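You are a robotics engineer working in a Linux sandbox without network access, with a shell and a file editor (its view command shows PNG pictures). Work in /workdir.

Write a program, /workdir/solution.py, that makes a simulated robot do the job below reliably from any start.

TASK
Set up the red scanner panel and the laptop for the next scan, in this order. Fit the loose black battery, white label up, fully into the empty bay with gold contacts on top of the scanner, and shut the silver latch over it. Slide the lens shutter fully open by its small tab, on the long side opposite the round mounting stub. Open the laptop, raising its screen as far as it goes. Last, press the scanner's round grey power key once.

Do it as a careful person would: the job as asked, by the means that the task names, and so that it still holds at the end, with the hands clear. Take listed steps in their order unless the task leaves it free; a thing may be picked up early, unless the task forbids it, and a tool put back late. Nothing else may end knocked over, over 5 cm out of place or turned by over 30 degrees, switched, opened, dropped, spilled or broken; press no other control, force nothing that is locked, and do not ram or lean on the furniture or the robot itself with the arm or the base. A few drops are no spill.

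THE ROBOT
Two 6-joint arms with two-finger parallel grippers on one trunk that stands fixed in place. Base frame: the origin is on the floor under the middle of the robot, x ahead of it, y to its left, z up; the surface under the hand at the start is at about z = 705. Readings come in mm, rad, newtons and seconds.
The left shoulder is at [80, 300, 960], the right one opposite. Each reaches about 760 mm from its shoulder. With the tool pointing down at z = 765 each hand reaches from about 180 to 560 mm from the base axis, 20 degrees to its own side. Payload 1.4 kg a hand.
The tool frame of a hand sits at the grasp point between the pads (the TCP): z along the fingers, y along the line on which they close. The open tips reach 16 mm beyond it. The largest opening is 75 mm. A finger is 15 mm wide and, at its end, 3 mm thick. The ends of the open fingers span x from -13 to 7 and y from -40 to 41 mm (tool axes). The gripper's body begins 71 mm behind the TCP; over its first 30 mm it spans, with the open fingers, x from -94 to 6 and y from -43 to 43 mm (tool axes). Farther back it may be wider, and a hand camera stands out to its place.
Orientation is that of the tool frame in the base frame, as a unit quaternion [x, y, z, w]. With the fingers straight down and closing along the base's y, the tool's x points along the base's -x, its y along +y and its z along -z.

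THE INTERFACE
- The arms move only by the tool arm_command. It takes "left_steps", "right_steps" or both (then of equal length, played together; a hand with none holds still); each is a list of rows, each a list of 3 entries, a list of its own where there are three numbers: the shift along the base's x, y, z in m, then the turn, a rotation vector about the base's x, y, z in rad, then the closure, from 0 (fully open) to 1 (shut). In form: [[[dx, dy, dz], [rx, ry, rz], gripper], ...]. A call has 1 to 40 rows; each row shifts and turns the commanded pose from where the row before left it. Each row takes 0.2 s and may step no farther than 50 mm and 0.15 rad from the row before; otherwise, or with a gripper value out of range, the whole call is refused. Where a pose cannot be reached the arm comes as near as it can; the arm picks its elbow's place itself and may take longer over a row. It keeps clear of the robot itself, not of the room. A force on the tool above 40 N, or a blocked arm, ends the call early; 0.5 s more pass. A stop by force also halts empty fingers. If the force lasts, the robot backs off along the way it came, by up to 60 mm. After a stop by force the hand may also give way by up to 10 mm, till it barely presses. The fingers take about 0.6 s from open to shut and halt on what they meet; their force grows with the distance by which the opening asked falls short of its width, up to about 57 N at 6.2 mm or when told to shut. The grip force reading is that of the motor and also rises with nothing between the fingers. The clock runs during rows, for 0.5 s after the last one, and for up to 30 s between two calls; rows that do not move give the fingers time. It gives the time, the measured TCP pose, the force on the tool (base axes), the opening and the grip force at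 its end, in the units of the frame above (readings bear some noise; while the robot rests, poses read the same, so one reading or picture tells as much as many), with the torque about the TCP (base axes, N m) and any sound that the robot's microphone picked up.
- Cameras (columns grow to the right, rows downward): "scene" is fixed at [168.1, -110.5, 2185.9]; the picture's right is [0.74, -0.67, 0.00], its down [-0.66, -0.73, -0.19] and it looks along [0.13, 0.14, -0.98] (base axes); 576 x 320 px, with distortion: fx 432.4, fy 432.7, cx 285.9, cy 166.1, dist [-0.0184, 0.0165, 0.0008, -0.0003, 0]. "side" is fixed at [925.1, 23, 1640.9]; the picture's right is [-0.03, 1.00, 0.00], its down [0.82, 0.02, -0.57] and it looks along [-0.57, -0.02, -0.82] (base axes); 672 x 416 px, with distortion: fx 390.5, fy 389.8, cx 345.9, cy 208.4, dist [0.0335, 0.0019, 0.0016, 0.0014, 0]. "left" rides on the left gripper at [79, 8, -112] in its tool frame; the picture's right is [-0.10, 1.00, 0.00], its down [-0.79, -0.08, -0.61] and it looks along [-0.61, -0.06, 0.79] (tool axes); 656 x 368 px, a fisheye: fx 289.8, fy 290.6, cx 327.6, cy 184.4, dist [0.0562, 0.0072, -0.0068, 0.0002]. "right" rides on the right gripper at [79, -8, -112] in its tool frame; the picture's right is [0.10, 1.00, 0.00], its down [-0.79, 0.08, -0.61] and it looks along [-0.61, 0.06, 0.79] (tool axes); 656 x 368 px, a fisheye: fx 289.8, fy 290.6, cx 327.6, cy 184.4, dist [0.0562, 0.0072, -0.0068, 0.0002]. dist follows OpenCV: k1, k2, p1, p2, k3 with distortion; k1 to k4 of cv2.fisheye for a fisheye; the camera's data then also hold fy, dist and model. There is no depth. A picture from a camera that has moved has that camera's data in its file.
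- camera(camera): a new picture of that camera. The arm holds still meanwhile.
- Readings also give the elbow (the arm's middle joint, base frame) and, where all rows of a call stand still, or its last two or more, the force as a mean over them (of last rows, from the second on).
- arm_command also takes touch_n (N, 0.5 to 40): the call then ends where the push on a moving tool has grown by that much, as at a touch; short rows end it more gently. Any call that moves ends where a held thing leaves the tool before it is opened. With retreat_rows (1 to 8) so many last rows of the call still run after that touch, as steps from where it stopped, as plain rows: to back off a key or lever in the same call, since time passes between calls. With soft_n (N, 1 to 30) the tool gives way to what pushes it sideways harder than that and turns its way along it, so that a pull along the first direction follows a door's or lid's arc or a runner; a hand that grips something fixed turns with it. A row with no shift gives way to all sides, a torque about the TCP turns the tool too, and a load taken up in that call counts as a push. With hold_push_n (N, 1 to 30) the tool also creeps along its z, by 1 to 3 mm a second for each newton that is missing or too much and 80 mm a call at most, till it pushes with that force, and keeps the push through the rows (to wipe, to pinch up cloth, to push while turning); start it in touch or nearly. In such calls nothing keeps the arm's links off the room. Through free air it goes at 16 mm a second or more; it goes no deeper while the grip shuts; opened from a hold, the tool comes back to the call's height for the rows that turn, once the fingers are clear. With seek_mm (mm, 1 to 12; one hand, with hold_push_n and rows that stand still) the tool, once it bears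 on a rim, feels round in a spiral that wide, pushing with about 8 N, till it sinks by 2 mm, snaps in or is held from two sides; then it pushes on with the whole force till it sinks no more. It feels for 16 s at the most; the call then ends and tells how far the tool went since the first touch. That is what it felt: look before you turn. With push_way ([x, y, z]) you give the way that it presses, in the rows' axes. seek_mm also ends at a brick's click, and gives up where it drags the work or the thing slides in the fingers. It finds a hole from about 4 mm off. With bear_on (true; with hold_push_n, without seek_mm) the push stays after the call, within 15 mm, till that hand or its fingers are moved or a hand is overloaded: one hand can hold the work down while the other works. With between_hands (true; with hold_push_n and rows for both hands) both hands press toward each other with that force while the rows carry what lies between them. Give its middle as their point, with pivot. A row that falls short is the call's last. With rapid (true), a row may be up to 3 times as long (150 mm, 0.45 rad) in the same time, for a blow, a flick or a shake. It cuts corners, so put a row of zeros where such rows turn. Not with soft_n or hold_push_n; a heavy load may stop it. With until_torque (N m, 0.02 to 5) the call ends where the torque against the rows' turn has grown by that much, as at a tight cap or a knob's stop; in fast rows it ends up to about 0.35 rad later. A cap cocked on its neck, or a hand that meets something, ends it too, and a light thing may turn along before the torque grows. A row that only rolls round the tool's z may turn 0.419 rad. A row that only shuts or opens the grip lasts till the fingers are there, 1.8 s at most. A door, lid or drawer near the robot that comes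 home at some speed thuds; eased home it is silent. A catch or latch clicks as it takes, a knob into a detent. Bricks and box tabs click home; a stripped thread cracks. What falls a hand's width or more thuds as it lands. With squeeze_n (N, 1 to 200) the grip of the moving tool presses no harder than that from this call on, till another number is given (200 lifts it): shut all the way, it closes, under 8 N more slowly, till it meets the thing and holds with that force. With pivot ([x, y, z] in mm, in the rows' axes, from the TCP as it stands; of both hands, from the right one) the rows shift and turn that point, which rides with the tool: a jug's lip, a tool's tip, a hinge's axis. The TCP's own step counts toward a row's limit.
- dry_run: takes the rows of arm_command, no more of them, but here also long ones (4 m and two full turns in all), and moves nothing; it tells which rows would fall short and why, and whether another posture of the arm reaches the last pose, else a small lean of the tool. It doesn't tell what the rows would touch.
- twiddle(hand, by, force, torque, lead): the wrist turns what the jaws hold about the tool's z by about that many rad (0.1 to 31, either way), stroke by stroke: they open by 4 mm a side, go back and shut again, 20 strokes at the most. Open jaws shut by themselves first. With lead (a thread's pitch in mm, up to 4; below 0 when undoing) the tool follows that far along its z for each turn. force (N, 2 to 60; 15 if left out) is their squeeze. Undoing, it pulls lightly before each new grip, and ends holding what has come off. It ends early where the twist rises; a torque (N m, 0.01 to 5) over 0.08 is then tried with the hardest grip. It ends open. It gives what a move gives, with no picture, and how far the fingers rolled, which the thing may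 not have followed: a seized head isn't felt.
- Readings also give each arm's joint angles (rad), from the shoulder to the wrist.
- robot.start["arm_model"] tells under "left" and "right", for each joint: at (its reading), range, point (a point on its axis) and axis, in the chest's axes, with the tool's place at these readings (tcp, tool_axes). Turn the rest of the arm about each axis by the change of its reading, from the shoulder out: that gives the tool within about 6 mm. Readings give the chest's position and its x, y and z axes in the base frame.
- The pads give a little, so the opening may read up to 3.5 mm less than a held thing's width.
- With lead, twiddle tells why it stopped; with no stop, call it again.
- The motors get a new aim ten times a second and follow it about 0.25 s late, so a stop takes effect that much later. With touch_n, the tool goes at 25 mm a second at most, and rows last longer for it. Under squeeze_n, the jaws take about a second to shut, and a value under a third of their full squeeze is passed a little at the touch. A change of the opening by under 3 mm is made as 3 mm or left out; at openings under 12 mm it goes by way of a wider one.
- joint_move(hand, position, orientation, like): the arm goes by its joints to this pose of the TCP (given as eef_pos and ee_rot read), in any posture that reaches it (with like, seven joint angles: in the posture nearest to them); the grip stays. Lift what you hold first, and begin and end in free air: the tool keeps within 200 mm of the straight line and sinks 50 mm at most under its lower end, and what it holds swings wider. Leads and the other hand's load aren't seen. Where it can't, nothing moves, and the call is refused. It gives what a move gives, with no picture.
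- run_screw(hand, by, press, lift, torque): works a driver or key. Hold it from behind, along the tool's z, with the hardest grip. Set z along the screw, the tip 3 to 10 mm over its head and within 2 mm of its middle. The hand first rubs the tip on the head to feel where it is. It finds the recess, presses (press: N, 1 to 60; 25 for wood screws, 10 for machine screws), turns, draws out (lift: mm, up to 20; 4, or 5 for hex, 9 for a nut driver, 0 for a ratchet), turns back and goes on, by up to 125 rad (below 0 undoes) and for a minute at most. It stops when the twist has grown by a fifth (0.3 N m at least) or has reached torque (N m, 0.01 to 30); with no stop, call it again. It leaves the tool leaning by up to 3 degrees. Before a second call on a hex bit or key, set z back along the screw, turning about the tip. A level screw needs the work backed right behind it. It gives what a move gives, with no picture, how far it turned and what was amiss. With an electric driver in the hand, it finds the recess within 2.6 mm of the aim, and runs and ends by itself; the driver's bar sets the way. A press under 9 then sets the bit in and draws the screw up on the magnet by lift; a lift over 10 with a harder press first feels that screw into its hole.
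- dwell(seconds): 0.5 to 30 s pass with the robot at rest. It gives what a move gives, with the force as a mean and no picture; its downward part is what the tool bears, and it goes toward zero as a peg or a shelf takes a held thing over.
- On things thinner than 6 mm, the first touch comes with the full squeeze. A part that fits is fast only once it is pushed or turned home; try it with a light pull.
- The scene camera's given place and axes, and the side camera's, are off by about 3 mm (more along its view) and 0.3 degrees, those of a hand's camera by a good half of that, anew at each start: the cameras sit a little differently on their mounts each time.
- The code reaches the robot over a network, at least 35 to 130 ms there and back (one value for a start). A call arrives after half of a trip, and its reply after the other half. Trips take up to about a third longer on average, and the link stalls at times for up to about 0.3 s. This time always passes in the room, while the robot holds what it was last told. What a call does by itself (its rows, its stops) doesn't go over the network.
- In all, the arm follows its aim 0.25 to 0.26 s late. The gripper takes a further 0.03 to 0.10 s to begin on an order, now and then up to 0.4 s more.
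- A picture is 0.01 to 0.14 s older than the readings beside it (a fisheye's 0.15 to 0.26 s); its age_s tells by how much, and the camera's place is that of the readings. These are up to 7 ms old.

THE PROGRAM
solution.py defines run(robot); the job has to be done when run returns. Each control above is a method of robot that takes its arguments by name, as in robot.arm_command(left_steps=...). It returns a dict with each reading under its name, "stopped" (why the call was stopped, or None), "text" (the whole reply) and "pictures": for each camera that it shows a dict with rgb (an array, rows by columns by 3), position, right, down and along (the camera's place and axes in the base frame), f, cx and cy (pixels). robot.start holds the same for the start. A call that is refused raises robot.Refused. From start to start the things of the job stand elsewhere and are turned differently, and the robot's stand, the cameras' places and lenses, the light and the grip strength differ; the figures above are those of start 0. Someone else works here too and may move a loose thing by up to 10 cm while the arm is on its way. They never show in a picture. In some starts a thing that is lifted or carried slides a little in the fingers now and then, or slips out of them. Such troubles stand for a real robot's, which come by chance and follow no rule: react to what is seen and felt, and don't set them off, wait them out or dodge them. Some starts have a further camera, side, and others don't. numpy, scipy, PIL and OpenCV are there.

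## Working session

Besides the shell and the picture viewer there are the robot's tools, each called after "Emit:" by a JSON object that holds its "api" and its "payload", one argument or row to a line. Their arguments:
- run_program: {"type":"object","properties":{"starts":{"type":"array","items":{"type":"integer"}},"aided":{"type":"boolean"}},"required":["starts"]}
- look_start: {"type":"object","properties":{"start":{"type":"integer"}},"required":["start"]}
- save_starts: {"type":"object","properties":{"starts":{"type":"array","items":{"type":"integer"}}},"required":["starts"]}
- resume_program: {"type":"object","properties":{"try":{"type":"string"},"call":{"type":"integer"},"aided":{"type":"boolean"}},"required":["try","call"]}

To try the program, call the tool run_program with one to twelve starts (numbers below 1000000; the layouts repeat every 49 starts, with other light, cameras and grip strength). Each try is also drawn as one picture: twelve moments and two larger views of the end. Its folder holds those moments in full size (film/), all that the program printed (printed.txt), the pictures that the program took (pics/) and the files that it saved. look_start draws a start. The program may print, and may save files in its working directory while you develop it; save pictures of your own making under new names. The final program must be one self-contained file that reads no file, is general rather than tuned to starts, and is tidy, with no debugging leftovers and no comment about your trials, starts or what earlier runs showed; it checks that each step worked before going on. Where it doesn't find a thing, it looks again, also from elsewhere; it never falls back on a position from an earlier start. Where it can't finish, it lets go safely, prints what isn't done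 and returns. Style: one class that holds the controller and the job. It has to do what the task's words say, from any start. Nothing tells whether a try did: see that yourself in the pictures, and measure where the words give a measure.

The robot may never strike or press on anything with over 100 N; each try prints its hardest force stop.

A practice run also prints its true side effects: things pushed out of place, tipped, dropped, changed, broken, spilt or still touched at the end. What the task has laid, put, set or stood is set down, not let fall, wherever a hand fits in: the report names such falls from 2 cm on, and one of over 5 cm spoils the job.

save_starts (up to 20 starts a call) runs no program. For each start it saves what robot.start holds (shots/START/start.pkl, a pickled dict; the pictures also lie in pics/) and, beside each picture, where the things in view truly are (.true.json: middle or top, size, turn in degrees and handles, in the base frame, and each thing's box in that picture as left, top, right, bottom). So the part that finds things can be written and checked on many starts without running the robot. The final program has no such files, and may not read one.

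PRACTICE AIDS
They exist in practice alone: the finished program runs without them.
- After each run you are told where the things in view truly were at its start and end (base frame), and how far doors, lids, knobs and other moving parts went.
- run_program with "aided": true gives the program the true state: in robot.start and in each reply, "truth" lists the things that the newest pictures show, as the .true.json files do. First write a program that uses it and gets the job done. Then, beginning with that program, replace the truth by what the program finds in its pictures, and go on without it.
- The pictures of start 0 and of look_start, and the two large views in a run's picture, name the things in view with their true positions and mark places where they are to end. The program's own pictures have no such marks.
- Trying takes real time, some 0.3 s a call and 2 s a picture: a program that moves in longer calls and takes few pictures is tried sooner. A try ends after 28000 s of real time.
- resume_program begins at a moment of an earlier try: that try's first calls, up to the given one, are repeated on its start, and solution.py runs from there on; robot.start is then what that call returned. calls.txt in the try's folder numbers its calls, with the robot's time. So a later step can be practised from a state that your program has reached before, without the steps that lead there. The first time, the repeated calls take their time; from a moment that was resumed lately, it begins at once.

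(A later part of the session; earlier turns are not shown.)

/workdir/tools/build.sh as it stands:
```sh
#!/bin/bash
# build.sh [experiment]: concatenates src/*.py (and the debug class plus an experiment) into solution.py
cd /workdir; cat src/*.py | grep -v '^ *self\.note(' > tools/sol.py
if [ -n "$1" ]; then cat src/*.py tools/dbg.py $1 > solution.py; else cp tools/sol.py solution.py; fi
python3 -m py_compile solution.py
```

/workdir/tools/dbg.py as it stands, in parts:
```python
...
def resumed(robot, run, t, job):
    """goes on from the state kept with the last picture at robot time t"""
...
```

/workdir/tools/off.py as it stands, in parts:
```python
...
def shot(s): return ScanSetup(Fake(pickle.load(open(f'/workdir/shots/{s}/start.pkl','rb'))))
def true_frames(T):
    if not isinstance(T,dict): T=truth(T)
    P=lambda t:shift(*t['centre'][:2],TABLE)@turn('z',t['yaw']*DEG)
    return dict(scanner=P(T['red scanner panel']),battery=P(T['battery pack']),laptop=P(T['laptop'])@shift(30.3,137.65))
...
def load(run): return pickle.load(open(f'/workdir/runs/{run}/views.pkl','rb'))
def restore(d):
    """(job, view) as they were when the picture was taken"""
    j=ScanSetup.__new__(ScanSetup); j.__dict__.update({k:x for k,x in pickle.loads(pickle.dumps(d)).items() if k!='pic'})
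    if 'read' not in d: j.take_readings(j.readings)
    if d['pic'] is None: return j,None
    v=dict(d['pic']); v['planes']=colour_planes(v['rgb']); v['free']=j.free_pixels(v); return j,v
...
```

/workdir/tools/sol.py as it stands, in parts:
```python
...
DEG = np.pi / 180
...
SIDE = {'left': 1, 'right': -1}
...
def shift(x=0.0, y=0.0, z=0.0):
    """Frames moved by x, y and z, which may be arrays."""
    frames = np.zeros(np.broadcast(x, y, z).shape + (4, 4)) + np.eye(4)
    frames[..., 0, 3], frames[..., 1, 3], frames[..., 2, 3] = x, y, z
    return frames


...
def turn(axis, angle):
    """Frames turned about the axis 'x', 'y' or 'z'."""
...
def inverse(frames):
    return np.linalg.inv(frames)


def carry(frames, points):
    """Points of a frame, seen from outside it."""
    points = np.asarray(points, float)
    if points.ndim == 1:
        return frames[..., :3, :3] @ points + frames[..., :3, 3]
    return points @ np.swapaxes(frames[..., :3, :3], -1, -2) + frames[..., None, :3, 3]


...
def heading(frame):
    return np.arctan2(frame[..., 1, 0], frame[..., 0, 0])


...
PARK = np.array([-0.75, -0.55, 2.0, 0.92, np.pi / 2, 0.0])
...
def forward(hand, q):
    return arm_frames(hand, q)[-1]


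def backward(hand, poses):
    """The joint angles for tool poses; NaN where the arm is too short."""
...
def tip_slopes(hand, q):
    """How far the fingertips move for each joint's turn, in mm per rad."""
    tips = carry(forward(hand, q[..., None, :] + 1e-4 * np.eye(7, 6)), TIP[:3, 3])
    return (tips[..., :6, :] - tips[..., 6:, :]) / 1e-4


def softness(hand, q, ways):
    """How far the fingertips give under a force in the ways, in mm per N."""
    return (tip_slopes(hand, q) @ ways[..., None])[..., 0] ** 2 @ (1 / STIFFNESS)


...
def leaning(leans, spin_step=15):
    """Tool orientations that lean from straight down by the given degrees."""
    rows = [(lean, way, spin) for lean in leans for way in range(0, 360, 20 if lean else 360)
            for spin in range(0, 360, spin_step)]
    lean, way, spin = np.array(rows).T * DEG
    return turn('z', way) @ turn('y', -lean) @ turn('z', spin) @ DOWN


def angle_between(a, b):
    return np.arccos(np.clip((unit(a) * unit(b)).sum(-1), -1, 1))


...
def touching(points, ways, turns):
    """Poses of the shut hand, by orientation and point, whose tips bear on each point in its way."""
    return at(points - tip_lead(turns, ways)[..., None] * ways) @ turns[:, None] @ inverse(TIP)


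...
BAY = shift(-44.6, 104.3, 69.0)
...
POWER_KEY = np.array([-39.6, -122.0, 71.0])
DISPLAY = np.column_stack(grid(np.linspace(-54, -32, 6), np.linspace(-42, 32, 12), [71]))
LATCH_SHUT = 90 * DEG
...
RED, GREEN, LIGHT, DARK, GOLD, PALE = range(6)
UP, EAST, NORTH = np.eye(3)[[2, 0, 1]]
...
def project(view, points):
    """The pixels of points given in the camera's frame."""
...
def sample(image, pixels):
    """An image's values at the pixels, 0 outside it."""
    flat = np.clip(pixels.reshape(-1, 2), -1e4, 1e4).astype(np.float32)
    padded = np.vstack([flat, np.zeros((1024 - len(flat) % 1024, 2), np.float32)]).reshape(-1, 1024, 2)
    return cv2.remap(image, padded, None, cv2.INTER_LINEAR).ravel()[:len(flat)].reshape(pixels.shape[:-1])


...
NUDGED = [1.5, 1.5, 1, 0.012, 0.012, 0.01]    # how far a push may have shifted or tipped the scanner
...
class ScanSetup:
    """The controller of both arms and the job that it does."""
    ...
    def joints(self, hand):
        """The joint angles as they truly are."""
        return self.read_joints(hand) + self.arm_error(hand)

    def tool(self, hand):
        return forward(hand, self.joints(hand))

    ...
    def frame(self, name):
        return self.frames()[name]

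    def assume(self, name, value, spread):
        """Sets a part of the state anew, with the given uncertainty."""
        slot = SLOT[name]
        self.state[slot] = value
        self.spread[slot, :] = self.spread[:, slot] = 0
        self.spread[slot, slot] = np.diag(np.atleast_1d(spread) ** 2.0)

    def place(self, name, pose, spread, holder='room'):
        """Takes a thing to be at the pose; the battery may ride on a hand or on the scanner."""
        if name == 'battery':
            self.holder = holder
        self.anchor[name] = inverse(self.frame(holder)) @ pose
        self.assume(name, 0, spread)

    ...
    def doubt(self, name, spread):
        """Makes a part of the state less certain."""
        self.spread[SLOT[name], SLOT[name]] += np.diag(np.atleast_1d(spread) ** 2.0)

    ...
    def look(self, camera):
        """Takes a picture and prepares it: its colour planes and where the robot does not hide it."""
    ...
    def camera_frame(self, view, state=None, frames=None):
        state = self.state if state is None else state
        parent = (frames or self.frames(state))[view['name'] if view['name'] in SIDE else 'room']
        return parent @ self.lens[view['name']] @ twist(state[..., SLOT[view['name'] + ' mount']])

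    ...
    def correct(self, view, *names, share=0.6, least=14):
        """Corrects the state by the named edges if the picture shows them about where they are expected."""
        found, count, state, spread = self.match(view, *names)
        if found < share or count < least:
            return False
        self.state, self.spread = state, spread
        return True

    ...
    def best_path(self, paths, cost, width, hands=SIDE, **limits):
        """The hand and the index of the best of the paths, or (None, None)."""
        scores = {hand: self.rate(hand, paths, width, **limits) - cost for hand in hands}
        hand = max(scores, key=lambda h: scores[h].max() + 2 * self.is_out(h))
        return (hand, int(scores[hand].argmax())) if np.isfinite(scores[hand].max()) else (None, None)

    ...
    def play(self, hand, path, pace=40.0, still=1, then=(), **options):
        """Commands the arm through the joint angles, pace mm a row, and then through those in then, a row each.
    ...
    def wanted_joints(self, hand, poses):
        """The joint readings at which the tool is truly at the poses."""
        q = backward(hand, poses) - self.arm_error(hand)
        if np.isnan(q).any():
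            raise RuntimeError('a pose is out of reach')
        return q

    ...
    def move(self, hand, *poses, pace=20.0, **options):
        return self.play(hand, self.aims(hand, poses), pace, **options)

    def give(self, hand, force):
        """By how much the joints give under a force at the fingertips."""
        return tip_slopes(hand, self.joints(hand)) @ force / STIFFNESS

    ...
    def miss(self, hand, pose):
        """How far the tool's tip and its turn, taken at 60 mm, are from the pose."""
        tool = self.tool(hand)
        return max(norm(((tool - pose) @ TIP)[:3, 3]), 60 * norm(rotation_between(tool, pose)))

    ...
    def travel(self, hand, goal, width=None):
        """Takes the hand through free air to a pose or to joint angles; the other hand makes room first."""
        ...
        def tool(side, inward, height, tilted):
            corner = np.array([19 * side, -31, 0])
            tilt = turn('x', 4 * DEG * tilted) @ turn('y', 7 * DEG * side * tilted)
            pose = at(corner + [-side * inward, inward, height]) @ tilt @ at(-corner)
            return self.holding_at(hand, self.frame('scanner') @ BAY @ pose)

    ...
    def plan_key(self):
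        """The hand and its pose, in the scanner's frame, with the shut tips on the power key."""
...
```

Emit:
{"api": "resume_program", "payload": {
  "try": "028_start134",
  "call": 169
}}

```text
start 134: the program ran to its end; ended at 238 s after 15 calls; force stops 0; side effects: none; picture: runs/035_start134/film.png
truly, at the start (base frame, mm): red scanner panel middle [603.0, -156.0, 755.0], turned 162.0 degrees; battery latch middle [598.0, -210.0, 811.0], turned to 90.0 degrees (shut 0.0, open 90.0); lens shutter middle [488.0, -105.0, 742.0], slid to 0.0 (shut 0.0, open 34.0); laptop lid middle [410.0, 287.0, 815.0], turned to 30.0 degrees (shut 0.0, open 110.0); scanner power key middle [678.0, -52.0, 775.0], slid to -0.0 (shut 0.0, open 2.0); laptop space key middle [354.0, 248.0, 738.0], slid to -0.0 (shut 0.0, open 2.0); laptop middle [382.0, 264.0, 725.0], turned 3.0 degrees; laptop enter key middle [490.0, 292.0, 738.0], slid to -0.0 (shut 0.0, open 2.0); battery pack middle [350.0, -150.0, 720.0], turned 0.0 degrees; laptop power key middle [584.0, 384.0, 738.0], slid to -0.0 (shut 0.0, open 2.0); keyboard enter key middle [481.0, 575.0, 807.0], slid to -0.0 (shut 0.0, open 2.0); keyboard middle [407.0, 588.0, 798.0], turned 0.0 degrees; scanner scan key middle [666.0, -90.0, 775.0], slid to -0.0 (shut 0.0, open 2.0); computer mouse middle [651.0, 563.0, 802.0], turned 8.0 degrees; monitor middle [461.0, 769.0, 1022.0], turned -10.0 degrees
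truly, at the end (base frame, mm): red scanner panel middle [604.0, -158.0, 754.0], turned 162.0 degrees; battery latch middle [622.0, -254.0, 807.0], turned to 0.0 degrees (shut 0.0, open 90.0); lens shutter middle [478.0, -138.0, 745.0], slid to 34.0 (shut 0.0, open 34.0); laptop lid middle [401.0, 492.0, 848.0], turned to 129.9 degrees (shut 0.0, open 110.0); scanner power key middle [680.0, -55.0, 776.0], slid to -0.0 (shut 0.0, open 2.0); scanner scan key middle [668.0, -93.0, 775.0], slid to -0.0 (shut 0.0, open 2.0); battery pack middle [615.0, -272.0, 785.0], turned 162.0 degrees; keyboard middle [407.0, 588.0, 798.0], turned 0.0 degrees; monitor middle [461.0, 769.0, 1022.0], turned -10.0 degrees; laptop escape key middle [234.0, 338.0, 738.0], slid to -0.0 (shut 0.0, open 2.0); laptop enter key middle [490.0, 292.0, 738.0], slid to -0.0 (shut 0.0, open 2.0); laptop space key middle [354.0, 248.0, 738.0], slid to -0.0 (shut 0.0, open 2.0); laptop middle [381.0, 264.0, 725.0], turned 3.0 degrees; video cord middle [292.0, 816.0, 790.0]
truly, parts that move: battery latch turns from 0 (shut) to 90 (open) degrees: 90 at the start, -0 to 90 on the way, 0 at the end; lens shutter slides from 0 (shut) to 34 (open) mm: 0 at the start, 0 to 34 on the way, 34 at the end; laptop lid turns from 0 (shut) to 110 (open) degrees: 30 at the start, 30 to 129.9 on the way, 129.9 at the end; scanner power key slides from 0 (shut) to 2 (open) mm: -0 at the start, -0 to 1.5 on the way, -0 at the end; laptop space key slides from 0 (shut) to 2 (open) mm: -0 at the start, -0 to -0 on the way, -0 at the end; laptop enter key slides from 0 (shut) to 2 (open) mm: -0 at the start, -0 to -0 on the way, -0 at the end; laptop power key slides from 0 (shut) to 2 (open) mm: -0 at the start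, -0 to -0 on the way, -0 at the end; keyboard enter key slides from 0 (shut) to 2 (open) mm: -0 at the start, -0 to -0 on the way, -0 at the end
```

```bash
cd /workdir && tools/pr 035_start134 140 | grep -v "  see\|^display\|HEARD" | sed 's/\[ */[/g; s/  */ /g' | sort -s -k2,2
```

```text
/workdir/runs/035_start134
 ~~~^^^
 ~~~~~~^^^^^^^^^^^^^^^^^^^^^^^^^^^^^^^^^^^^^^^^^^^^^^^^^^^^^^^^^^^^^^^^^^^^^^^^^
 ~~~~~~~~~~~~~~~~~~~~~~^^^^^^^^^^^^^^^^^^^^^^^^^^^^^^^^^^^^^^^^^^^^^^^^^^^^^^^^
 ~~~~~~~~~~~~^^
 File "solution.py", line 1869, in resumed
 File "solution.py", line 1900, in job
 File "solution.py", line 1821, in play
 File "solution.py", line 924, in play
Traceback (most recent call last):
R 1 h 9.6 z 0.7 F [-5.6, -1.7, 5.6] press ok True release ok True click
 a = j.aims(hand, [down])[-1]; ok = j.play(hand, [j.aim[hand]], still=0, then=[a - 3 * up, a - 5 * up, a - 5 * up])
 ok = super().play(hand, *a, **kw)
 try: job(j)
Refused: row 2 steps farther than a row can; nothing moved
```

```bash
cd /workdir && sed -i 's/then=\[a - 3 \* up, a - 5 \* up, a - 5 \* up\])/then=[a - 3 * up, a - 5 * up, a - 5 * up], rapid=True)/' exp/e14.py && tools/build.sh exp/e14.py
```

```text
(no output)
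```

Emit:
{"api": "resume_program", "payload": {
  "try": "028_start134",
  "call": 169
}}

```text
start 134: the program ran to its end; ended at 597 s after 307 calls; force stops 1, the hardest at 40 N; side effects: none; picture: runs/036_start134/film.png
truly, at the start (base frame, mm): red scanner panel middle [603.0, -156.0, 755.0], turned 162.0 degrees; battery latch middle [598.0, -210.0, 811.0], turned to 90.0 degrees (shut 0.0, open 90.0); lens shutter middle [488.0, -105.0, 742.0], slid to 0.0 (shut 0.0, open 34.0); laptop lid middle [410.0, 287.0, 815.0], turned to 30.0 degrees (shut 0.0, open 110.0); scanner power key middle [678.0, -52.0, 775.0], slid to -0.0 (shut 0.0, open 2.0); laptop space key middle [354.0, 248.0, 738.0], slid to -0.0 (shut 0.0, open 2.0); laptop middle [382.0, 264.0, 725.0], turned 3.0 degrees; laptop enter key middle [490.0, 292.0, 738.0], slid to -0.0 (shut 0.0, open 2.0); battery pack middle [350.0, -150.0, 720.0], turned 0.0 degrees; laptop power key middle [584.0, 384.0, 738.0], slid to -0.0 (shut 0.0, open 2.0); keyboard enter key middle [481.0, 575.0, 807.0], slid to -0.0 (shut 0.0, open 2.0); keyboard middle [407.0, 588.0, 798.0], turned 0.0 degrees; scanner scan key middle [666.0, -90.0, 775.0], slid to -0.0 (shut 0.0, open 2.0); computer mouse middle [651.0, 563.0, 802.0], turned 8.0 degrees; monitor middle [461.0, 769.0, 1022.0], turned -10.0 degrees
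truly, at the end (base frame, mm): red scanner panel middle [605.0, -158.0, 754.0], turned 162.0 degrees; battery latch middle [622.0, -254.0, 807.0], turned to 0.0 degrees (shut 0.0, open 90.0); lens shutter middle [479.0, -138.0, 745.0], slid to 34.0 (shut 0.0, open 34.0); laptop lid middle [401.0, 492.0, 848.0], turned to 129.9 degrees (shut 0.0, open 110.0); scanner power key middle [681.0, -55.0, 776.0], slid to -0.0 (shut 0.0, open 2.0); scanner scan key middle [668.0, -93.0, 775.0], slid to -0.0 (shut 0.0, open 2.0); battery pack middle [615.0, -272.0, 785.0], turned 162.0 degrees; monitor middle [461.0, 769.0, 1022.0], turned -10.0 degrees; keyboard middle [407.0, 588.0, 798.0], turned 0.0 degrees; laptop escape key middle [234.0, 338.0, 738.0], slid to -0.0 (shut 0.0, open 2.0); laptop enter key middle [490.0, 292.0, 738.0], slid to -0.0 (shut 0.0, open 2.0); laptop middle [381.0, 264.0, 725.0], turned 3.0 degrees; laptop space key middle [354.0, 248.0, 738.0], slid to -0.0 (shut 0.0, open 2.0); video cord middle [292.0, 816.0, 790.0]
truly, parts that move: battery latch turns from 0 (shut) to 90 (open) degrees: 90 at the start, -0 to 90 on the way, 0 at the end; lens shutter slides from 0 (shut) to 34 (open) mm: 0 at the start, 0 to 34 on the way, 34 at the end; laptop lid turns from 0 (shut) to 110 (open) degrees: 30 at the start, 30 to 129.9 on the way, 129.9 at the end; scanner power key slides from 0 (shut) to 2 (open) mm: -0 at the start, -0 to 1.5 on the way, -0 at the end; laptop space key slides from 0 (shut) to 2 (open) mm: -0 at the start, -0 to -0 on the way, -0 at the end; laptop enter key slides from 0 (shut) to 2 (open) mm: -0 at the start, -0 to -0 on the way, -0 at the end; laptop power key slides from 0 (shut) to 2 (open) mm: -0 at the start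, -0 to -0 on the way, -0 at the end; keyboard enter key slides from 0 (shut) to 2 (open) mm: -0 at the start, -0 to -0 on the way, -0 at the end
```

```bash
cd /workdir && tools/pr 036_start134 140 | grep -v "  see\|^display\|HEARD" | sed 's/\[ */[/g; s/  */ /g' | sort -s -k2,2
```

```text
/workdir/runs/036_start134
R 1 h 6.2 z 0.6 F [-1.0, -1.5, 6.3] press BAD True release ok True click
R 1 h 4.7 z 1.2 F [-5.0, -1.3, 5.8] press BAD True release BAD True click
R 1 h 6.5 z 0.3 F [4.2, 1.2, 6.1] press ok True release ok True click
R 1 h 4.7 z 0.2 F [-10.6, -3.5, 7.4] press BAD True release ok True click
R 1 h 9.8 z 0.6 F [-0.9, -0.8, 5.7] press ok True release ok True click
R 1 h 9.2 z 0.6 F [0.6, 0.7, 7.2] press BAD True release ok True click
R 1 h 8.7 z 0.7 F [2.5, 0.2, 7.3] press BAD True release ok True click
R 1 h 10.1 z 0.5 F [-0.8, -0.4, 6.8] press BAD True release ok True click
R 2 h 7.2 z 1.0 F [-7.0, -2.1, 7.3] press ok True release ok True click
R 2 h 14.7 z 0.5 F [1.4, 0.0, 8.1] press ok True release ok True click
R 2 h 4.6 z 0.9 F [-7.4, -2.3, 8.1] press ok True release ok True click
R 2 h 4.8 z 0.8 F [-0.8, -0.3, 7.2] press ok True release ok True click
R 2 h 3.6 z 0.3 click F [1.8, 0.5, 7.1] press BAD True release ok True clickclick
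R 2 h 7.6 z 0.5 F [-3.9, -1.4, 6.9] press ok True release ok True click
R 2 h 6.0 z 0.5 F [1.1, 0.2, 8.7] press BAD True release ok True click
R 2 h 5.7 z 0.9 F [-8.0, -3.5, 8.0] press ok True release BAD True click
R 3 h 5.8 z 1.2 F [-0.2, 0.7, 7.0] press ok True release ok True click
R 3 h 6.4 z 2.6 F [3.0, 2.0, 0.3] press BAD False release ok True click
R 3 h 4.0 z 0.4 F [-10.9, -3.3, 7.7] press ok True release ok True click
R 3 h 3.1 z 0.5 click F [-8.5, -3.6, 6.9] press ok True release ok True click
R 3 h 4.3 z 1.3 click F [5.6, 2.2, 5.4] press BAD True release ok True clickclick
R 3 h 4.8 z 1.1 F [-3.9, -1.9, 5.8] press ok True release BAD True click
R 3 h 5.1 z 0.4 F [-7.3, -1.5, 7.6] press ok True release ok True click
R 3 h 7.1 z 0.9 F [-3.8, -0.8, 7.9] press ok True release ok True click
R 4 h 8.8 z 0.7 F [0.2, -0.5, 6.6] press ok True release ok True click
R 4 h 11.7 z 0.5 F [3.7, 0.5, 6.1] press ok True release ok True click
R 4 h 5.3 z 0.4 F [-1.7, -0.7, 6.3] press BAD True release ok True click
R 4 h 6.2 z 0.4 F [0.5, -0.2, 6.6] press BAD True release ok True click
R 4 h 8.2 z 0.5 F [-2.5, -0.9, 5.6] press ok True release ok True click
R 4 h 9.6 z 1.0 F [-0.4, -0.7, 6.7] press ok True release ok True click
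R 4 h 8.0 z 1.2 F [-1.0, 0.1, 6.5] press ok True release ok True click
R 4 h 6.3 z 0.7 F [-6.9, -2.0, 6.4] press BAD True release BAD True click, click
 !! right 300.4 stopped in row 3 (right hand): the force on the tool passed its limit at 40 N (the readings are from after the stop); the c
```

```bash
cd /workdir && cat tools/allplans | head -50; tools/build.sh; tools/py <<'E'
out=[]
for s in range(49):
    j=shot(s); T=true_frames(s)
    for n in ('scanner','laptop'): j.place(n,T[n],[1,1,1,0,0,0.01])
    j.place('battery',T['scanner']@BAY,[1]*6,'scanner')
    j.assume('lid',130*DEG,0.01); j.assume('latch',LATCH_SHUT,0.01); j.assume('shutter',34,0.1)
    for h in SIDE: j.read[h]=PARK.copy()
    p=j.plan_key()
    if not p: out.append('%d: none'%s); continue
    h,pose=p; q=backward(h,T['scanner']@pose); sl=tip_slopes(h,q)
    out.append('%d: %s lean %.0f soft %.1f wrist %.1f'%(s,h[0],angle_between(pose[:3,2],-UP)/DEG,softness(h,q,UP),(sl[3:,2]**2).sum()/1e4))
print('; '.join(out))
E
```

```text
#!/bin/bash
cd /workdir; tools/build.sh; cd tools; A=(${@:-$(seq 0 48)}); a=(); b=(); for i in ${!A[@]}; do if ((i%2)); then a+=(${A[i]}); else b+=(${A[i]}); fi; done
export OMP_NUM_THREADS=1 OPENBLAS_NUM_THREADS=1
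(timeout 560 python3 plans.py ${a[@]} > /tmp/p0 2>&1 &  timeout 560 python3 plans.py ${b[@]} > /tmp/p1 2>&1; wait); sort -n /tmp/p0 /tmp/p1 | sed 's/\.\([] ]\)/\1/g; s/  */ /g'
0: l lean 0 soft 2.1 wrist 0.2; 1: r lean 0 soft 2.7 wrist 0.2; 2: r lean 0 soft 2.9 wrist 0.2; 3: l lean 0 soft 2.8 wrist 0.2; 4: l lean 0 soft 2.4 wrist 0.2; 5: r lean 0 soft 0.9 wrist 0.2; 6: r lean 0 soft 1.4 wrist 0.2; 7: r lean 0 soft 0.8 wrist 0.2; 8: r lean 40 soft 10.6 wrist 3.0; 9: l lean 0 soft 3.5 wrist 0.2; 10: r lean 0 soft 1.7 wrist 0.2; 11: r lean 0 soft 0.7 wrist 0.2; 12: r lean 0 soft 1.5 wrist 0.2; 13: r lean 0 soft 3.3 wrist 0.2; 14: l lean 0 soft 1.6 wrist 0.2; 15: l lean 0 soft 3.7 wrist 0.2; 16: r lean 0 soft 4.0 wrist 0.2; 17: r lean 40 soft 9.9 wrist 2.7; 18: r lean 50 soft 12.5 wrist 4.2; 19: l lean 8 soft 4.2 wrist 0.2; 20: r lean 0 soft 2.9 wrist 0.2; 21: r lean 0 soft 3.4 wrist 0.2; 22: l lean 0 soft 3.5 wrist 0.2; 23: r lean 0 soft 0.8 wrist 0.2; 24: l lean 28 soft 7.0 wrist 1.2; 25: r lean 0 soft 3.1 wrist 0.2; 26: l lean 0 soft 2.0 wrist 0.2; 27: r lean 28 soft 6.9 wrist 1.3; 28: r lean 0 soft 0.8 wrist 0.2; 29: none; 30: l lean 0 soft 1.3 wrist 0.2; 31: l lean 0 soft 2.5 wrist 0.2; 32: l lean 0 soft 1.9 wrist 0.2; 33: l lean 16 soft 5.3 wrist 0.6; 34: r lean 16 soft 5.7 wrist 0.7; 35: l lean 0 soft 3.3 wrist 0.2; 36: r lean 40 soft 10.0 wrist 2.7; 37: r lean 0 soft 3.7 wrist 0.2; 38: r lean 0 soft 1.3 wrist 0.2; 39: l lean 16 soft 6.2 wrist 0.9; 40: r lean 0 soft 1.8 wrist 0.2; 41: r lean 0 soft 1.0 wrist 0.2; 42: r lean 0 soft 0.8 wrist 0.2; 43: l lean 0 soft 3.7 wrist 0.2; 44: r lean 0 soft 0.9 wrist 0.2; 45: l lean 0 soft 2.0 wrist 0.2; 46: l lean 0 soft 2.6 wrist 0.2; 47: none; 48: l lean 0 soft 2.2 wrist 0.2
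```

```bash
cd /workdir && tools/pr 022_start2 100 | grep -n "DONE open the laptop" -A6; tools/py <<'E'
V=load('022_start2')
print([(i,d['pic'] and d['pic']['name'],d['readings']['t']) for i,d in enumerate(V)][-9:], 'read' in V[-1])
for d in V[-7:-3]:
    j,v=restore(d)
    pixels = project(v, carry(inverse(j.camera_frame(v)) @ j.frame('scanner'), DISPLAY)); print(v['name'],d['readings']['t'],(sample(v['free'], pixels) > 0.9).sum())
E
grep -n "35[0-9]\.\|34[5-9]\." runs/022_start2/calls.txt | cut -c1-60
```

```text
199:DONE open the laptop t339
200-  see 45 right ('scanner',) 1.00 64 True
201-  see 46 right ('scanner',) 1.00 58 True
202-key r t354 err [0.2 0.8 9. ] [ 0.1 -0.2  0. ] F [-0.6, -0.6, 1.5] w 0.0 39.9
203-  HEARD 356.0 click
204-key r t356 err [-2.1 -2.   7.7] [-0.3  0.8 -0.2] F [7.3, 3.9, -1.0] w 0.0 39.2
205-  see 47 right ('scanner',) 1.00 106 True
[(42, 'left', 339.4), (43, 'scene', 339.4), (44, 'side', 339.4), (45, 'right', 347.8), (46, 'right', 351.2), (47, 'right', 359.3), (48, 'scene', 364.2), (49, 'side', 364.2), (50, None, 364.2)] True
side 339.4 72
right 347.8 19
right 351.2 21
right 359.3 72
240:240 347.8 s arm_command
241:241 347.9 s camera
242:242 349.1 s arm_command
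243:243 350.1 s arm_command
244:244 351.2 s arm_command
245:245 351.3 s camera
246:246 352.5 s arm_command
247:247 353.6 s arm_command
248:248 356.0 s arm_command
249:249 357.2 s arm_command
250:250 359.3 s arm_command
251:251 359.4 s camera
```

```bash
cd /workdir && cat > exp/e15.py <<'E'
def run(robot): resumed(robot, '022_start2', 347.8, job)
def job(j):
    hand, pose = j.plan_key()
    j.closure[hand] = 1.0
    def peek():
        view = ScanSetup.look(j, hand); ScanSetup.correct(j, view, 'scanner')
        pixels = project(view, carry(inverse(j.camera_frame(view)) @ j.frame('scanner'), DISPLAY))
        blue = -sample(view['planes'][GOLD], pixels)[sample(view['free'], pixels) > 0.9]
        assert len(blue) > 5
        return np.median(blue) > 0.06
    def settle(pose, within, n):
        for _ in range(n):
            if j.miss(hand, pose) > within: j.play(hand, j.aims(hand, [pose]), 10, still=2)
    j.travel(hand, j.frame('scanner') @ shift(z=45) @ pose, 0)
    settle(j.frame('scanner') @ shift(z=22) @ pose, 1.5, 3)
    lit = peek()
    for n, way in enumerate('1536' * 8):
        down = j.frame('scanner') @ shift(z=-2) @ pose
        hover = j.wanted_joints(hand, shift(z=35) @ down)
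        settle(shift(z=9) @ down, 1.5, 3)
        up, j.heard = j.give(hand, UP), ''
        if way in '23':
            j.move(hand, shift(z=5) @ down, pace=4)
        h = (j.tool(hand) - down)[2, 3]; early = j.heard
        if way in '15':
            aims = j.aims(hand, [down]); ok = j.play(hand, aims + [aims[-1] - 5 * up], 4 if way == '1' else 8)
        if way == '6':
            a = j.aims(hand, [down])[-1]; ok = j.play(hand, [j.aim[hand]], still=0, then=[a - 3 * up, a - 6 * up, a - 6 * up], rapid=True)
        if way == '3':
            a = j.aims(hand, [down])[-1]; ok = j.play(hand, [j.aim[hand]], still=0, then=[a - f * up for f in (2, 5, 7, 7)])
        mid = peek(); F = j.readings[hand + '_ft_force']; z = (j.tool(hand) - down)[2, 3]
        bottom, lift = j.aim[hand], (120, 45)[n // 4 % 2]
        top = backward(hand, shift(z=lift) @ forward(hand, bottom))
        ok2 = j.play(hand, [bottom], 12, still=0, then=[top, top], rapid=lift > 50)
        j.doubt('scanner', NUDGED)
        j.play(hand, [hover], 30, still=3)
        settle(shift(z=22) @ down, 2.5, 2)
        end = peek()
        print('R', way, 'h %.1f z %.1f' % (h, z), early, 'F', F[2], 'press', 'ok' if mid != lit else 'BAD', ok, 'release', lift, 'ok' if mid == end else 'BAD', ok2, j.heard); lit = end
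E
tools/build.sh exp/e15.py
```

```text
(no output)
```

Emit:
{"api": "resume_program", "payload": {
  "try": "022_start2",
  "call": 241
}}

```text
start 2: the program ran to its end; ended at 685 s after 293 calls; force stops 5, the hardest at 40 N; side effects: none; picture: runs/037_start2/film.png
truly, at the start (base frame, mm): red scanner panel middle [351.0, -140.0, 755.0], turned 96.0 degrees; battery latch middle [300.0, -158.0, 811.0], turned to 90.0 degrees (shut 0.0, open 90.0); lens shutter middle [351.0, -14.0, 742.0], slid to 0.0 (shut 0.0, open 34.0); laptop lid middle [737.0, 190.0, 815.0], turned to 30.0 degrees (shut 0.0, open 110.0); scanner power key middle [477.0, -166.0, 775.0], slid to -0.0 (shut 0.0, open 2.0); scanner scan key middle [437.0, -171.0, 775.0], slid to -0.0 (shut 0.0, open 2.0); battery pack middle [300.0, 250.0, 720.0], turned -90.0 degrees; laptop space key middle [698.0, 246.0, 738.0], slid to -0.0 (shut 0.0, open 2.0); laptop middle [714.0, 218.0, 725.0], turned -87.0 degrees; laptop enter key middle [742.0, 110.0, 738.0], slid to -0.0 (shut 0.0, open 2.0)
truly, at the end (base frame, mm): red scanner panel middle [351.0, -140.0, 755.0], turned 96.0 degrees; battery latch middle [272.0, -194.0, 811.0], turned to 0.0 degrees (shut 0.0, open 90.0); lens shutter middle [317.0, -18.0, 742.0], slid to 34.0 (shut 0.0, open 34.0); laptop lid middle [943.0, 209.0, 848.0], turned to 130.0 degrees (shut 0.0, open 110.0); scanner power key middle [477.0, -166.0, 775.0], slid to -0.0 (shut 0.0, open 2.0); scanner scan key middle [437.0, -171.0, 775.0], slid to -0.0 (shut 0.0, open 2.0); battery pack middle [252.0, -196.0, 789.0], turned 96.0 degrees; laptop enter key middle [746.0, 113.0, 738.0], slid to -0.0 (shut 0.0, open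 2.0); laptop middle [714.0, 221.0, 725.0], turned -86.0 degrees
truly, parts that move: battery latch turns from 0 (shut) to 90 (open) degrees: 90 at the start, -0 to 90 on the way, 0 at the end; lens shutter slides from 0 (shut) to 34 (open) mm: 0 at the start, 0 to 34 on the way, 34 at the end; laptop lid turns from 0 (shut) to 110 (open) degrees: 30 at the start, 28.9 to 130 on the way, 130 at the end; scanner power key slides from 0 (shut) to 2 (open) mm: -0 at the start, -0 to 1.5 on the way, -0 at the end; scanner scan key slides from 0 (shut) to 2 (open) mm: -0 at the start, -0 to -0 on the way, -0 at the end; laptop space key slides from 0 (shut) to 2 (open) mm: -0 at the start, -0 to -0 on the way, -0 at the end; laptop enter key slides from 0 (shut) to 2 (open) mm: -0 at the start, -0 to -0 on the way, -0 at the end; keyboard enter key slides from 0 (shut) to 2 (open) mm: -0 at the start, -0 to -0 on the way, -0 at the end
```

```bash
cd /workdir && tools/pr 037_start2 140 | grep -v "  see\|^display\|HEARD" | sed 's/\[ */[/g; s/  */ /g' | sort -s -k2,2
```

```text
/workdir/runs/037_start2
R 1 h 10.0 z 1.4 F 7.9 press ok True release 120 ok True click
R 1 h 7.7 z 0.9 F 7.6 press ok True release 45 ok True click
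R 1 h 9.8 z 0.7 F 6.9 press ok True release 120 ok True click
R 1 h 6.0 z 1.0 F 7.2 press ok True release 45 BAD True click
R 1 h 7.7 z 1.0 F 7.5 press ok True release 120 ok True click
R 1 h 8.1 z 1.2 F 7.1 press ok True release 45 ok True click
R 1 h 9.8 z 1.1 F 6.8 press ok True release 120 ok True click
R 1 h 9.0 z 1.2 F 6.4 press ok True release 45 ok True click
R 3 h 6.2 z 0.9 F 9.5 press ok True release 120 ok True click
R 3 h 5.0 z 0.7 F 9.4 press ok True release 45 ok True click
R 3 h 3.7 z 0.6 F 8.6 press ok True release 120 ok True click
R 3 h 4.2 z 0.8 F 8.0 press ok True release 45 ok True click
R 3 h 5.2 z 0.7 F 9.6 press ok True release 120 ok True click
R 3 h 6.1 z 0.5 F 8.1 press ok True release 45 ok True click
R 3 h 5.3 z 0.8 F 9.6 press ok True release 120 ok True click
R 3 h 4.7 z 0.8 F 9.4 press ok True release 45 ok True click
R 5 h 8.9 z 1.2 F 7.5 press ok True release 120 ok True click
R 5 h 7.4 z 1.1 F 6.4 press ok True release 45 ok True click
R 5 h 10.1 z 0.8 F 8.1 press ok True release 120 ok True click
R 5 h 9.0 z 1.1 F 7.8 press ok True release 45 ok True click
R 5 h 8.4 z 1.1 F 8.2 press ok True release 120 ok True click
R 5 h 10.0 z 0.9 F 6.3 press ok True release 45 ok True click
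R 5 h 8.6 z 1.0 F 8.3 press ok True release 120 ok True click
R 5 h 9.6 z 1.0 F 6.3 press ok True release 45 ok True click
R 6 h 8.6 z 1.4 F 8.0 press ok True release 120 ok True click
R 6 h 8.5 z 1.8 F 0.3 press BAD False release 45 ok True click
R 6 h 6.6 z 0.8 F 7.8 press ok True release 120 ok True click
R 6 h 9.7 z 1.0 F 6.7 press ok True release 45 ok True click
R 6 h 7.4 z 1.3 F 7.3 press ok True release 120 ok True click
R 6 h 10.8 z 0.7 F 7.6 press ok True release 45 ok True click
R 6 h 9.4 z 0.8 F 6.8 press ok True release 120 ok True click
R 6 h 9.3 z 2.4 F -0.9 press ok False release 45 ok True click
 !! right 432.0 stopped in row 4 (right hand): the force on the tool passed its limit at 40 N (the readings are from after the stop); the c
 !! right 680.5 stopped in row 4 (right hand): the force on the tool passed its limit at 40 N (the readings are from after the stop); the c
```

```bash
cd /workdir && tools/py <<'E'
for r in ['028_start127','028_start132','028_start145','027_start67','027_start108','027_start78','027_start96','026_start34','021_start17','028_start134']:
    V=load(r)
    k=[i for i,d in enumerate(V) if d.get('key_touched')]
    if not k: print(r,'none'); continue
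    d=V[k[0]-1]; j,v=restore(d); h=v['name']; q=j.joints(h); sl=tip_slopes(h,q)
    print(r,h,'t',d['readings']['t'],'lean %.0f'%(angle_between(j.tool(h)[:3,2],-UP)/DEG),sl[:,2].round(),'soft %.1f'%softness(h,q,UP), 'tool x,y z-parts',j.tool(h)[2,:2].round(2))
E
```

```text
028_start127 right t 345.6 lean 50 [   0. -704. -448. -202.   -0.  -34.] soft 12.9 tool x,y z-parts [-0.01 -0.77]
028_start132 left t 327.6 lean 16 [   0. -545. -323.  -78.   33.  -12.] soft 5.7 tool x,y z-parts [-0.01  0.28]
028_start145 left t 362.6 lean 50 [   0. -680. -433. -196.  -26.   34.] soft 12.2 tool x,y z-parts [-0.   -0.76]
027_start67 left t 389.6 lean 45 [   0. -668. -425. -187.    7.  -31.] soft 11.4 tool x,y z-parts [0.   0.71]
027_start108 left t 388.0 lean 1 [   0. -474. -254.   -6.   43.    1.] soft 3.8 tool x,y z-parts [-0.   -0.02]
027_start78 right t 408.7 lean 60 [   0. -710. -455. -220.   -4.  -37.] soft 13.8 tool x,y z-parts [-0.23 -0.83]
027_start96 left t 373.4 lean 60 [   0. -713. -458. -227.   -2.  -38.] soft 14.3 tool x,y z-parts [-0.01  0.87]
026_start34 right t 383.8 lean 8 [   0. -501. -281.  -36.   59.   -4.] soft 4.6 tool x,y z-parts [ 0.1 -0.1]
021_start17 left t 308.8 lean 45 [   0. -646. -397. -152.  -65.   31.] soft 10.0 tool x,y z-parts [-0.  -0.7]
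028_start134 right t 222.6 lean 40 [   0. -648. -406. -160.    1.  -27.] soft 10.0 tool x,y z-parts [-0.2  -0.61]
```

```bash
cd /workdir && grep -n "32[4-8]\.[0-9] s" runs/028_start132/calls.txt | cut -c1-60; python3 - <<'E'
s=open('/workdir/exp/e15.py').read()
s=s.replace("'022_start2', 347.8","'028_start132', 327.6")
s=s.replace("""    j.travel(hand, j.frame('scanner') @ shift(z=45) @ pose, 0)
    settle(j.frame('scanner') @ shift(z=22) @ pose, 1.5, 3)
    lit = peek()
    for n, way in enumerate('1536' * 8):
""","""    for n, way in enumerate('53' * 16):
        if n % 16 == 0:
            scanner = j.frame('scanner')
            turns = turn('z', -heading(scanner)) @ leaning((16 if n == 0 else 28,))
            poses = touching(POWER_KEY, -UP[None], turns)
            paths = scanner @ shift(z=np.array([45, 0])) @ poses
            sl = tip_slopes(hand, np.nan_to_num(backward(hand, paths[:, 1])))
            pose = poses[j.best_path(paths, np.abs(sl[:, 3, 2] + (78 if n == 0 else 115)) / 3, 0, [hand], touch=('strip', 'scanner'), margin=2)[1], 0]
            print('P', tip_slopes(hand, backward(hand, scanner @ pose))[:, 2].round(), pose[2, :2].round(2))
            j.travel(hand, j.frame('scanner') @ shift(z=45) @ pose, 0)
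            settle(j.frame('scanner') @ shift(z=22) @ pose, 1.5, 3)
            lit = peek()
""").replace("(120, 45)[n // 4 % 2]","120").replace("print('R', way,","print('R', n // 16, way,").replace("(2, 5, 7, 7)","(1.5, 3.5, 5.5, 5.5)")
s=s.replace("""        assert len(blue) > 5
""","""        for camera in ('side', 'scene'):
            if len(blue) > 5: break
            view = ScanSetup.look(j, camera)
            pixels = project(view, carry(inverse(j.camera_frame(view)) @ j.frame('scanner'), DISPLAY))
            blue = -sample(view['planes'][GOLD], pixels)[sample(view['free'], pixels) > 0.9]
            print(camera, len(blue), np.median(blue))
""")
open('/workdir/exp/e15.py','w').write(s)
E
tools/py <<'E'
V=load('028_start132')
for d in V:
    if d['pic'] and 323<d['readings']['t']<329:
        j,v=restore(d)
        pixels = project(v, carry(inverse(j.camera_frame(v)) @ j.frame('scanner'), DISPLAY)); print(v['name'],d['readings']['t'],(sample(v['free'], pixels) > 0.9).sum())
E
tools/build.sh exp/e15.py
```

```text
224:224 324.0 s arm_command
225:225 324.1 s camera
226:226 325.6 s arm_command
227:227 326.6 s arm_command
228:228 327.6 s arm_command
229:229 327.6 s camera
230:230 328.9 s arm_command
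left 324.0 72
left 327.6 72
```

Emit:
{"api": "resume_program", "payload": {
  "try": "028_start132",
  "call": 229
}}

```text
start 132: the program ran to its end; ended at 656 s after 283 calls; force stops 1, the hardest at 40 N; side effects: scanner was pushed out of place; picture: runs/038_start132/film.png
truly, at the start (base frame, mm): red scanner panel middle [608.0, -133.0, 755.0], turned -135.0 degrees; battery latch middle [654.0, -162.0, 811.0], turned to 90.0 degrees (shut 0.0, open 90.0); lens shutter middle [510.0, -213.0, 742.0], slid to 0.0 (shut 0.0, open 34.0); laptop lid middle [410.0, 287.0, 815.0], turned to 30.0 degrees (shut 0.0, open 110.0); scanner power key middle [550.0, -19.0, 775.0], slid to -0.0 (shut 0.0, open 2.0); laptop space key middle [354.0, 248.0, 738.0], slid to -0.0 (shut 0.0, open 2.0); laptop middle [382.0, 264.0, 725.0], turned 3.0 degrees; laptop enter key middle [490.0, 292.0, 738.0], slid to -0.0 (shut 0.0, open 2.0); laptop escape key middle [234.0, 338.0, 738.0], slid to -0.0 (shut 0.0, open 2.0); battery pack middle [350.0, -150.0, 720.0], turned 0.0 degrees; laptop power key middle [584.0, 384.0, 738.0], slid to -0.0 (shut 0.0, open 2.0); keyboard enter key middle [481.0, 575.0, 807.0], slid to -0.0 (shut 0.0, open 2.0); keyboard middle [407.0, 588.0, 798.0], turned 0.0 degrees; scanner scan key middle [578.0, -47.0, 775.0], slid to -0.0 (shut 0.0, open 2.0); computer mouse middle [651.0, 563.0, 802.0], turned 8.0 degrees; monitor middle [461.0, 769.0, 1022.0], turned -10.0 degrees
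truly, at the end (base frame, mm): red scanner panel middle [509.0, -74.0, 755.0], turned 176.0 degrees; battery latch middle [547.0, -162.0, 811.0], turned to 0.0 degrees (shut 0.0, open 90.0); lens shutter middle [382.0, -86.0, 742.0], slid to 34.0 (shut 0.0, open 34.0); laptop lid middle [401.0, 492.0, 848.0], turned to 130.0 degrees (shut 0.0, open 110.0); scanner power key middle [558.0, 44.0, 775.0], slid to -0.0 (shut 0.0, open 2.0); scanner scan key middle [555.0, 4.0, 775.0], slid to -0.0 (shut 0.0, open 2.0); battery pack middle [546.0, -182.0, 789.0], turned 175.0 degrees; laptop enter key middle [490.0, 292.0, 738.0], slid to -0.0 (shut 0.0, open 2.0); laptop middle [381.0, 264.0, 725.0], turned 3.0 degrees; laptop space key middle [354.0, 248.0, 738.0], slid to -0.0 (shut 0.0, open 2.0); laptop power key middle [584.0, 384.0, 738.0], slid to -0.0 (shut 0.0, open 2.0); laptop escape key middle [234.0, 338.0, 738.0], slid to -0.0 (shut 0.0, open 2.0)
truly, parts that move: battery latch turns from 0 (shut) to 90 (open) degrees: 90 at the start, -0 to 90 on the way, 0 at the end; lens shutter slides from 0 (shut) to 34 (open) mm: 0 at the start, 0 to 34 on the way, 34 at the end; laptop lid turns from 0 (shut) to 110 (open) degrees: 30 at the start, 29.9 to 130 on the way, 130 at the end; scanner power key slides from 0 (shut) to 2 (open) mm: -0 at the start, -0 to 1.5 on the way, -0 at the end; laptop space key slides from 0 (shut) to 2 (open) mm: -0 at the start, -0 to -0 on the way, -0 at the end; laptop enter key slides from 0 (shut) to 2 (open) mm: -0 at the start, -0 to -0 on the way, -0 at the end; laptop escape key slides from 0 (shut) to 2 (open) mm: -0 at the start, -0 to -0 on the way, -0 at the end; laptop power key slides from 0 (shut) to 2 (open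) mm: -0 at the start, -0 to -0 on the way, -0 at the end
```

```bash
cd /workdir && tools/pr 038_start132 140 | grep -v "  see\|^display\|HEARD" | sed 's/\[ */[/g; s/  */ /g' | sort -s -k2,3
```

```text
/workdir/runs/038_start132
R 0 3 h 5.4 z -0.4 F 7.3 press ok True release 120 ok True click
R 0 3 h 4.2 z -1.3 F 7.2 press ok True release 120 ok True click
R 0 3 h 8.4 z -1.6 F 8.8 press ok True release 120 ok True click
R 0 3 h 3.9 z -1.2 F 6.3 press ok True release 120 ok True click
R 0 3 h 7.5 z 3.5 F 0.1 press BAD False release 120 ok True click
R 0 3 h 5.8 z -1.0 F 7.2 press ok True release 120 ok True click
R 0 3 h 7.4 z -0.8 F 7.1 press ok True release 120 ok True click
R 0 3 h 4.9 z -1.3 F 6.9 press ok True release 120 ok True click
R 0 5 h 8.9 z -0.6 F 6.8 press ok True release 120 ok True click
R 0 5 h 9.0 z -0.5 F 6.8 press ok True release 120 ok True click
R 0 5 h 8.2 z -0.9 F 6.9 press ok True release 120 ok True click
R 0 5 h 6.5 z -0.7 F 7.4 press ok True release 120 ok True click
R 0 5 h 8.9 z -1.4 F 5.9 press ok True release 120 ok True click
R 0 5 h 8.8 z -1.1 F 6.5 press ok True release 120 ok True click
R 0 5 h 8.0 z -0.4 F 7.3 press ok True release 120 ok True click
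R 0 5 h 8.8 z -0.8 F 7.3 press ok True release 120 ok True click
R 1 3 h 5.4 z 0.4 F 7.5 press ok True release 120 ok True click
R 1 3 h 5.6 z 0.5 F 8.3 press ok True release 120 ok True click
R 1 3 h 5.4 z 0.7 F 9.2 press ok True release 120 ok True click
R 1 3 h 3.9 z 0.8 F 8.4 press BAD True release 120 ok True click
R 1 3 h 3.6 z 1.2 click F 9.8 press ok True release 120 ok True click
R 1 3 h 4.5 z 1.3 F 7.2 press ok True release 120 ok True click
R 1 3 h 5.5 z 1.5 F 9.1 press ok True release 120 ok True click
R 1 3 h 3.0 z 0.9 click F 8.1 press ok True release 120 ok True click
R 1 5 h 9.7 z -0.1 F 7.8 press ok True release 120 ok True click
R 1 5 h 9.4 z 1.3 F 8.0 press ok True release 120 ok True click
R 1 5 h 8.5 z 1.4 F 6.8 press ok True release 120 ok True click
R 1 5 h 8.2 z 1.1 F 7.8 press ok True release 120 ok True click
R 1 5 h 9.5 z 1.0 F 9.0 press ok True release 120 ok True click
R 1 5 h 7.7 z 1.4 F 7.5 press ok True release 120 ok True click
R 1 5 h 8.6 z 1.6 F 8.7 press BAD True release 120 BAD True click
R 1 5 h 9.4 z 1.5 F 8.3 press ok True release 120 ok True click
P [0. -545. -339. -114. -32. 20.] [-0.12 -0.45]
P [0. -546. -319. -78. 33. -12.] [-0. 0.28]
 !! left 429.8 stopped in row 4 (left hand): the force on the tool passed its limit at 40 N (the readings are from after the stop); the com
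```

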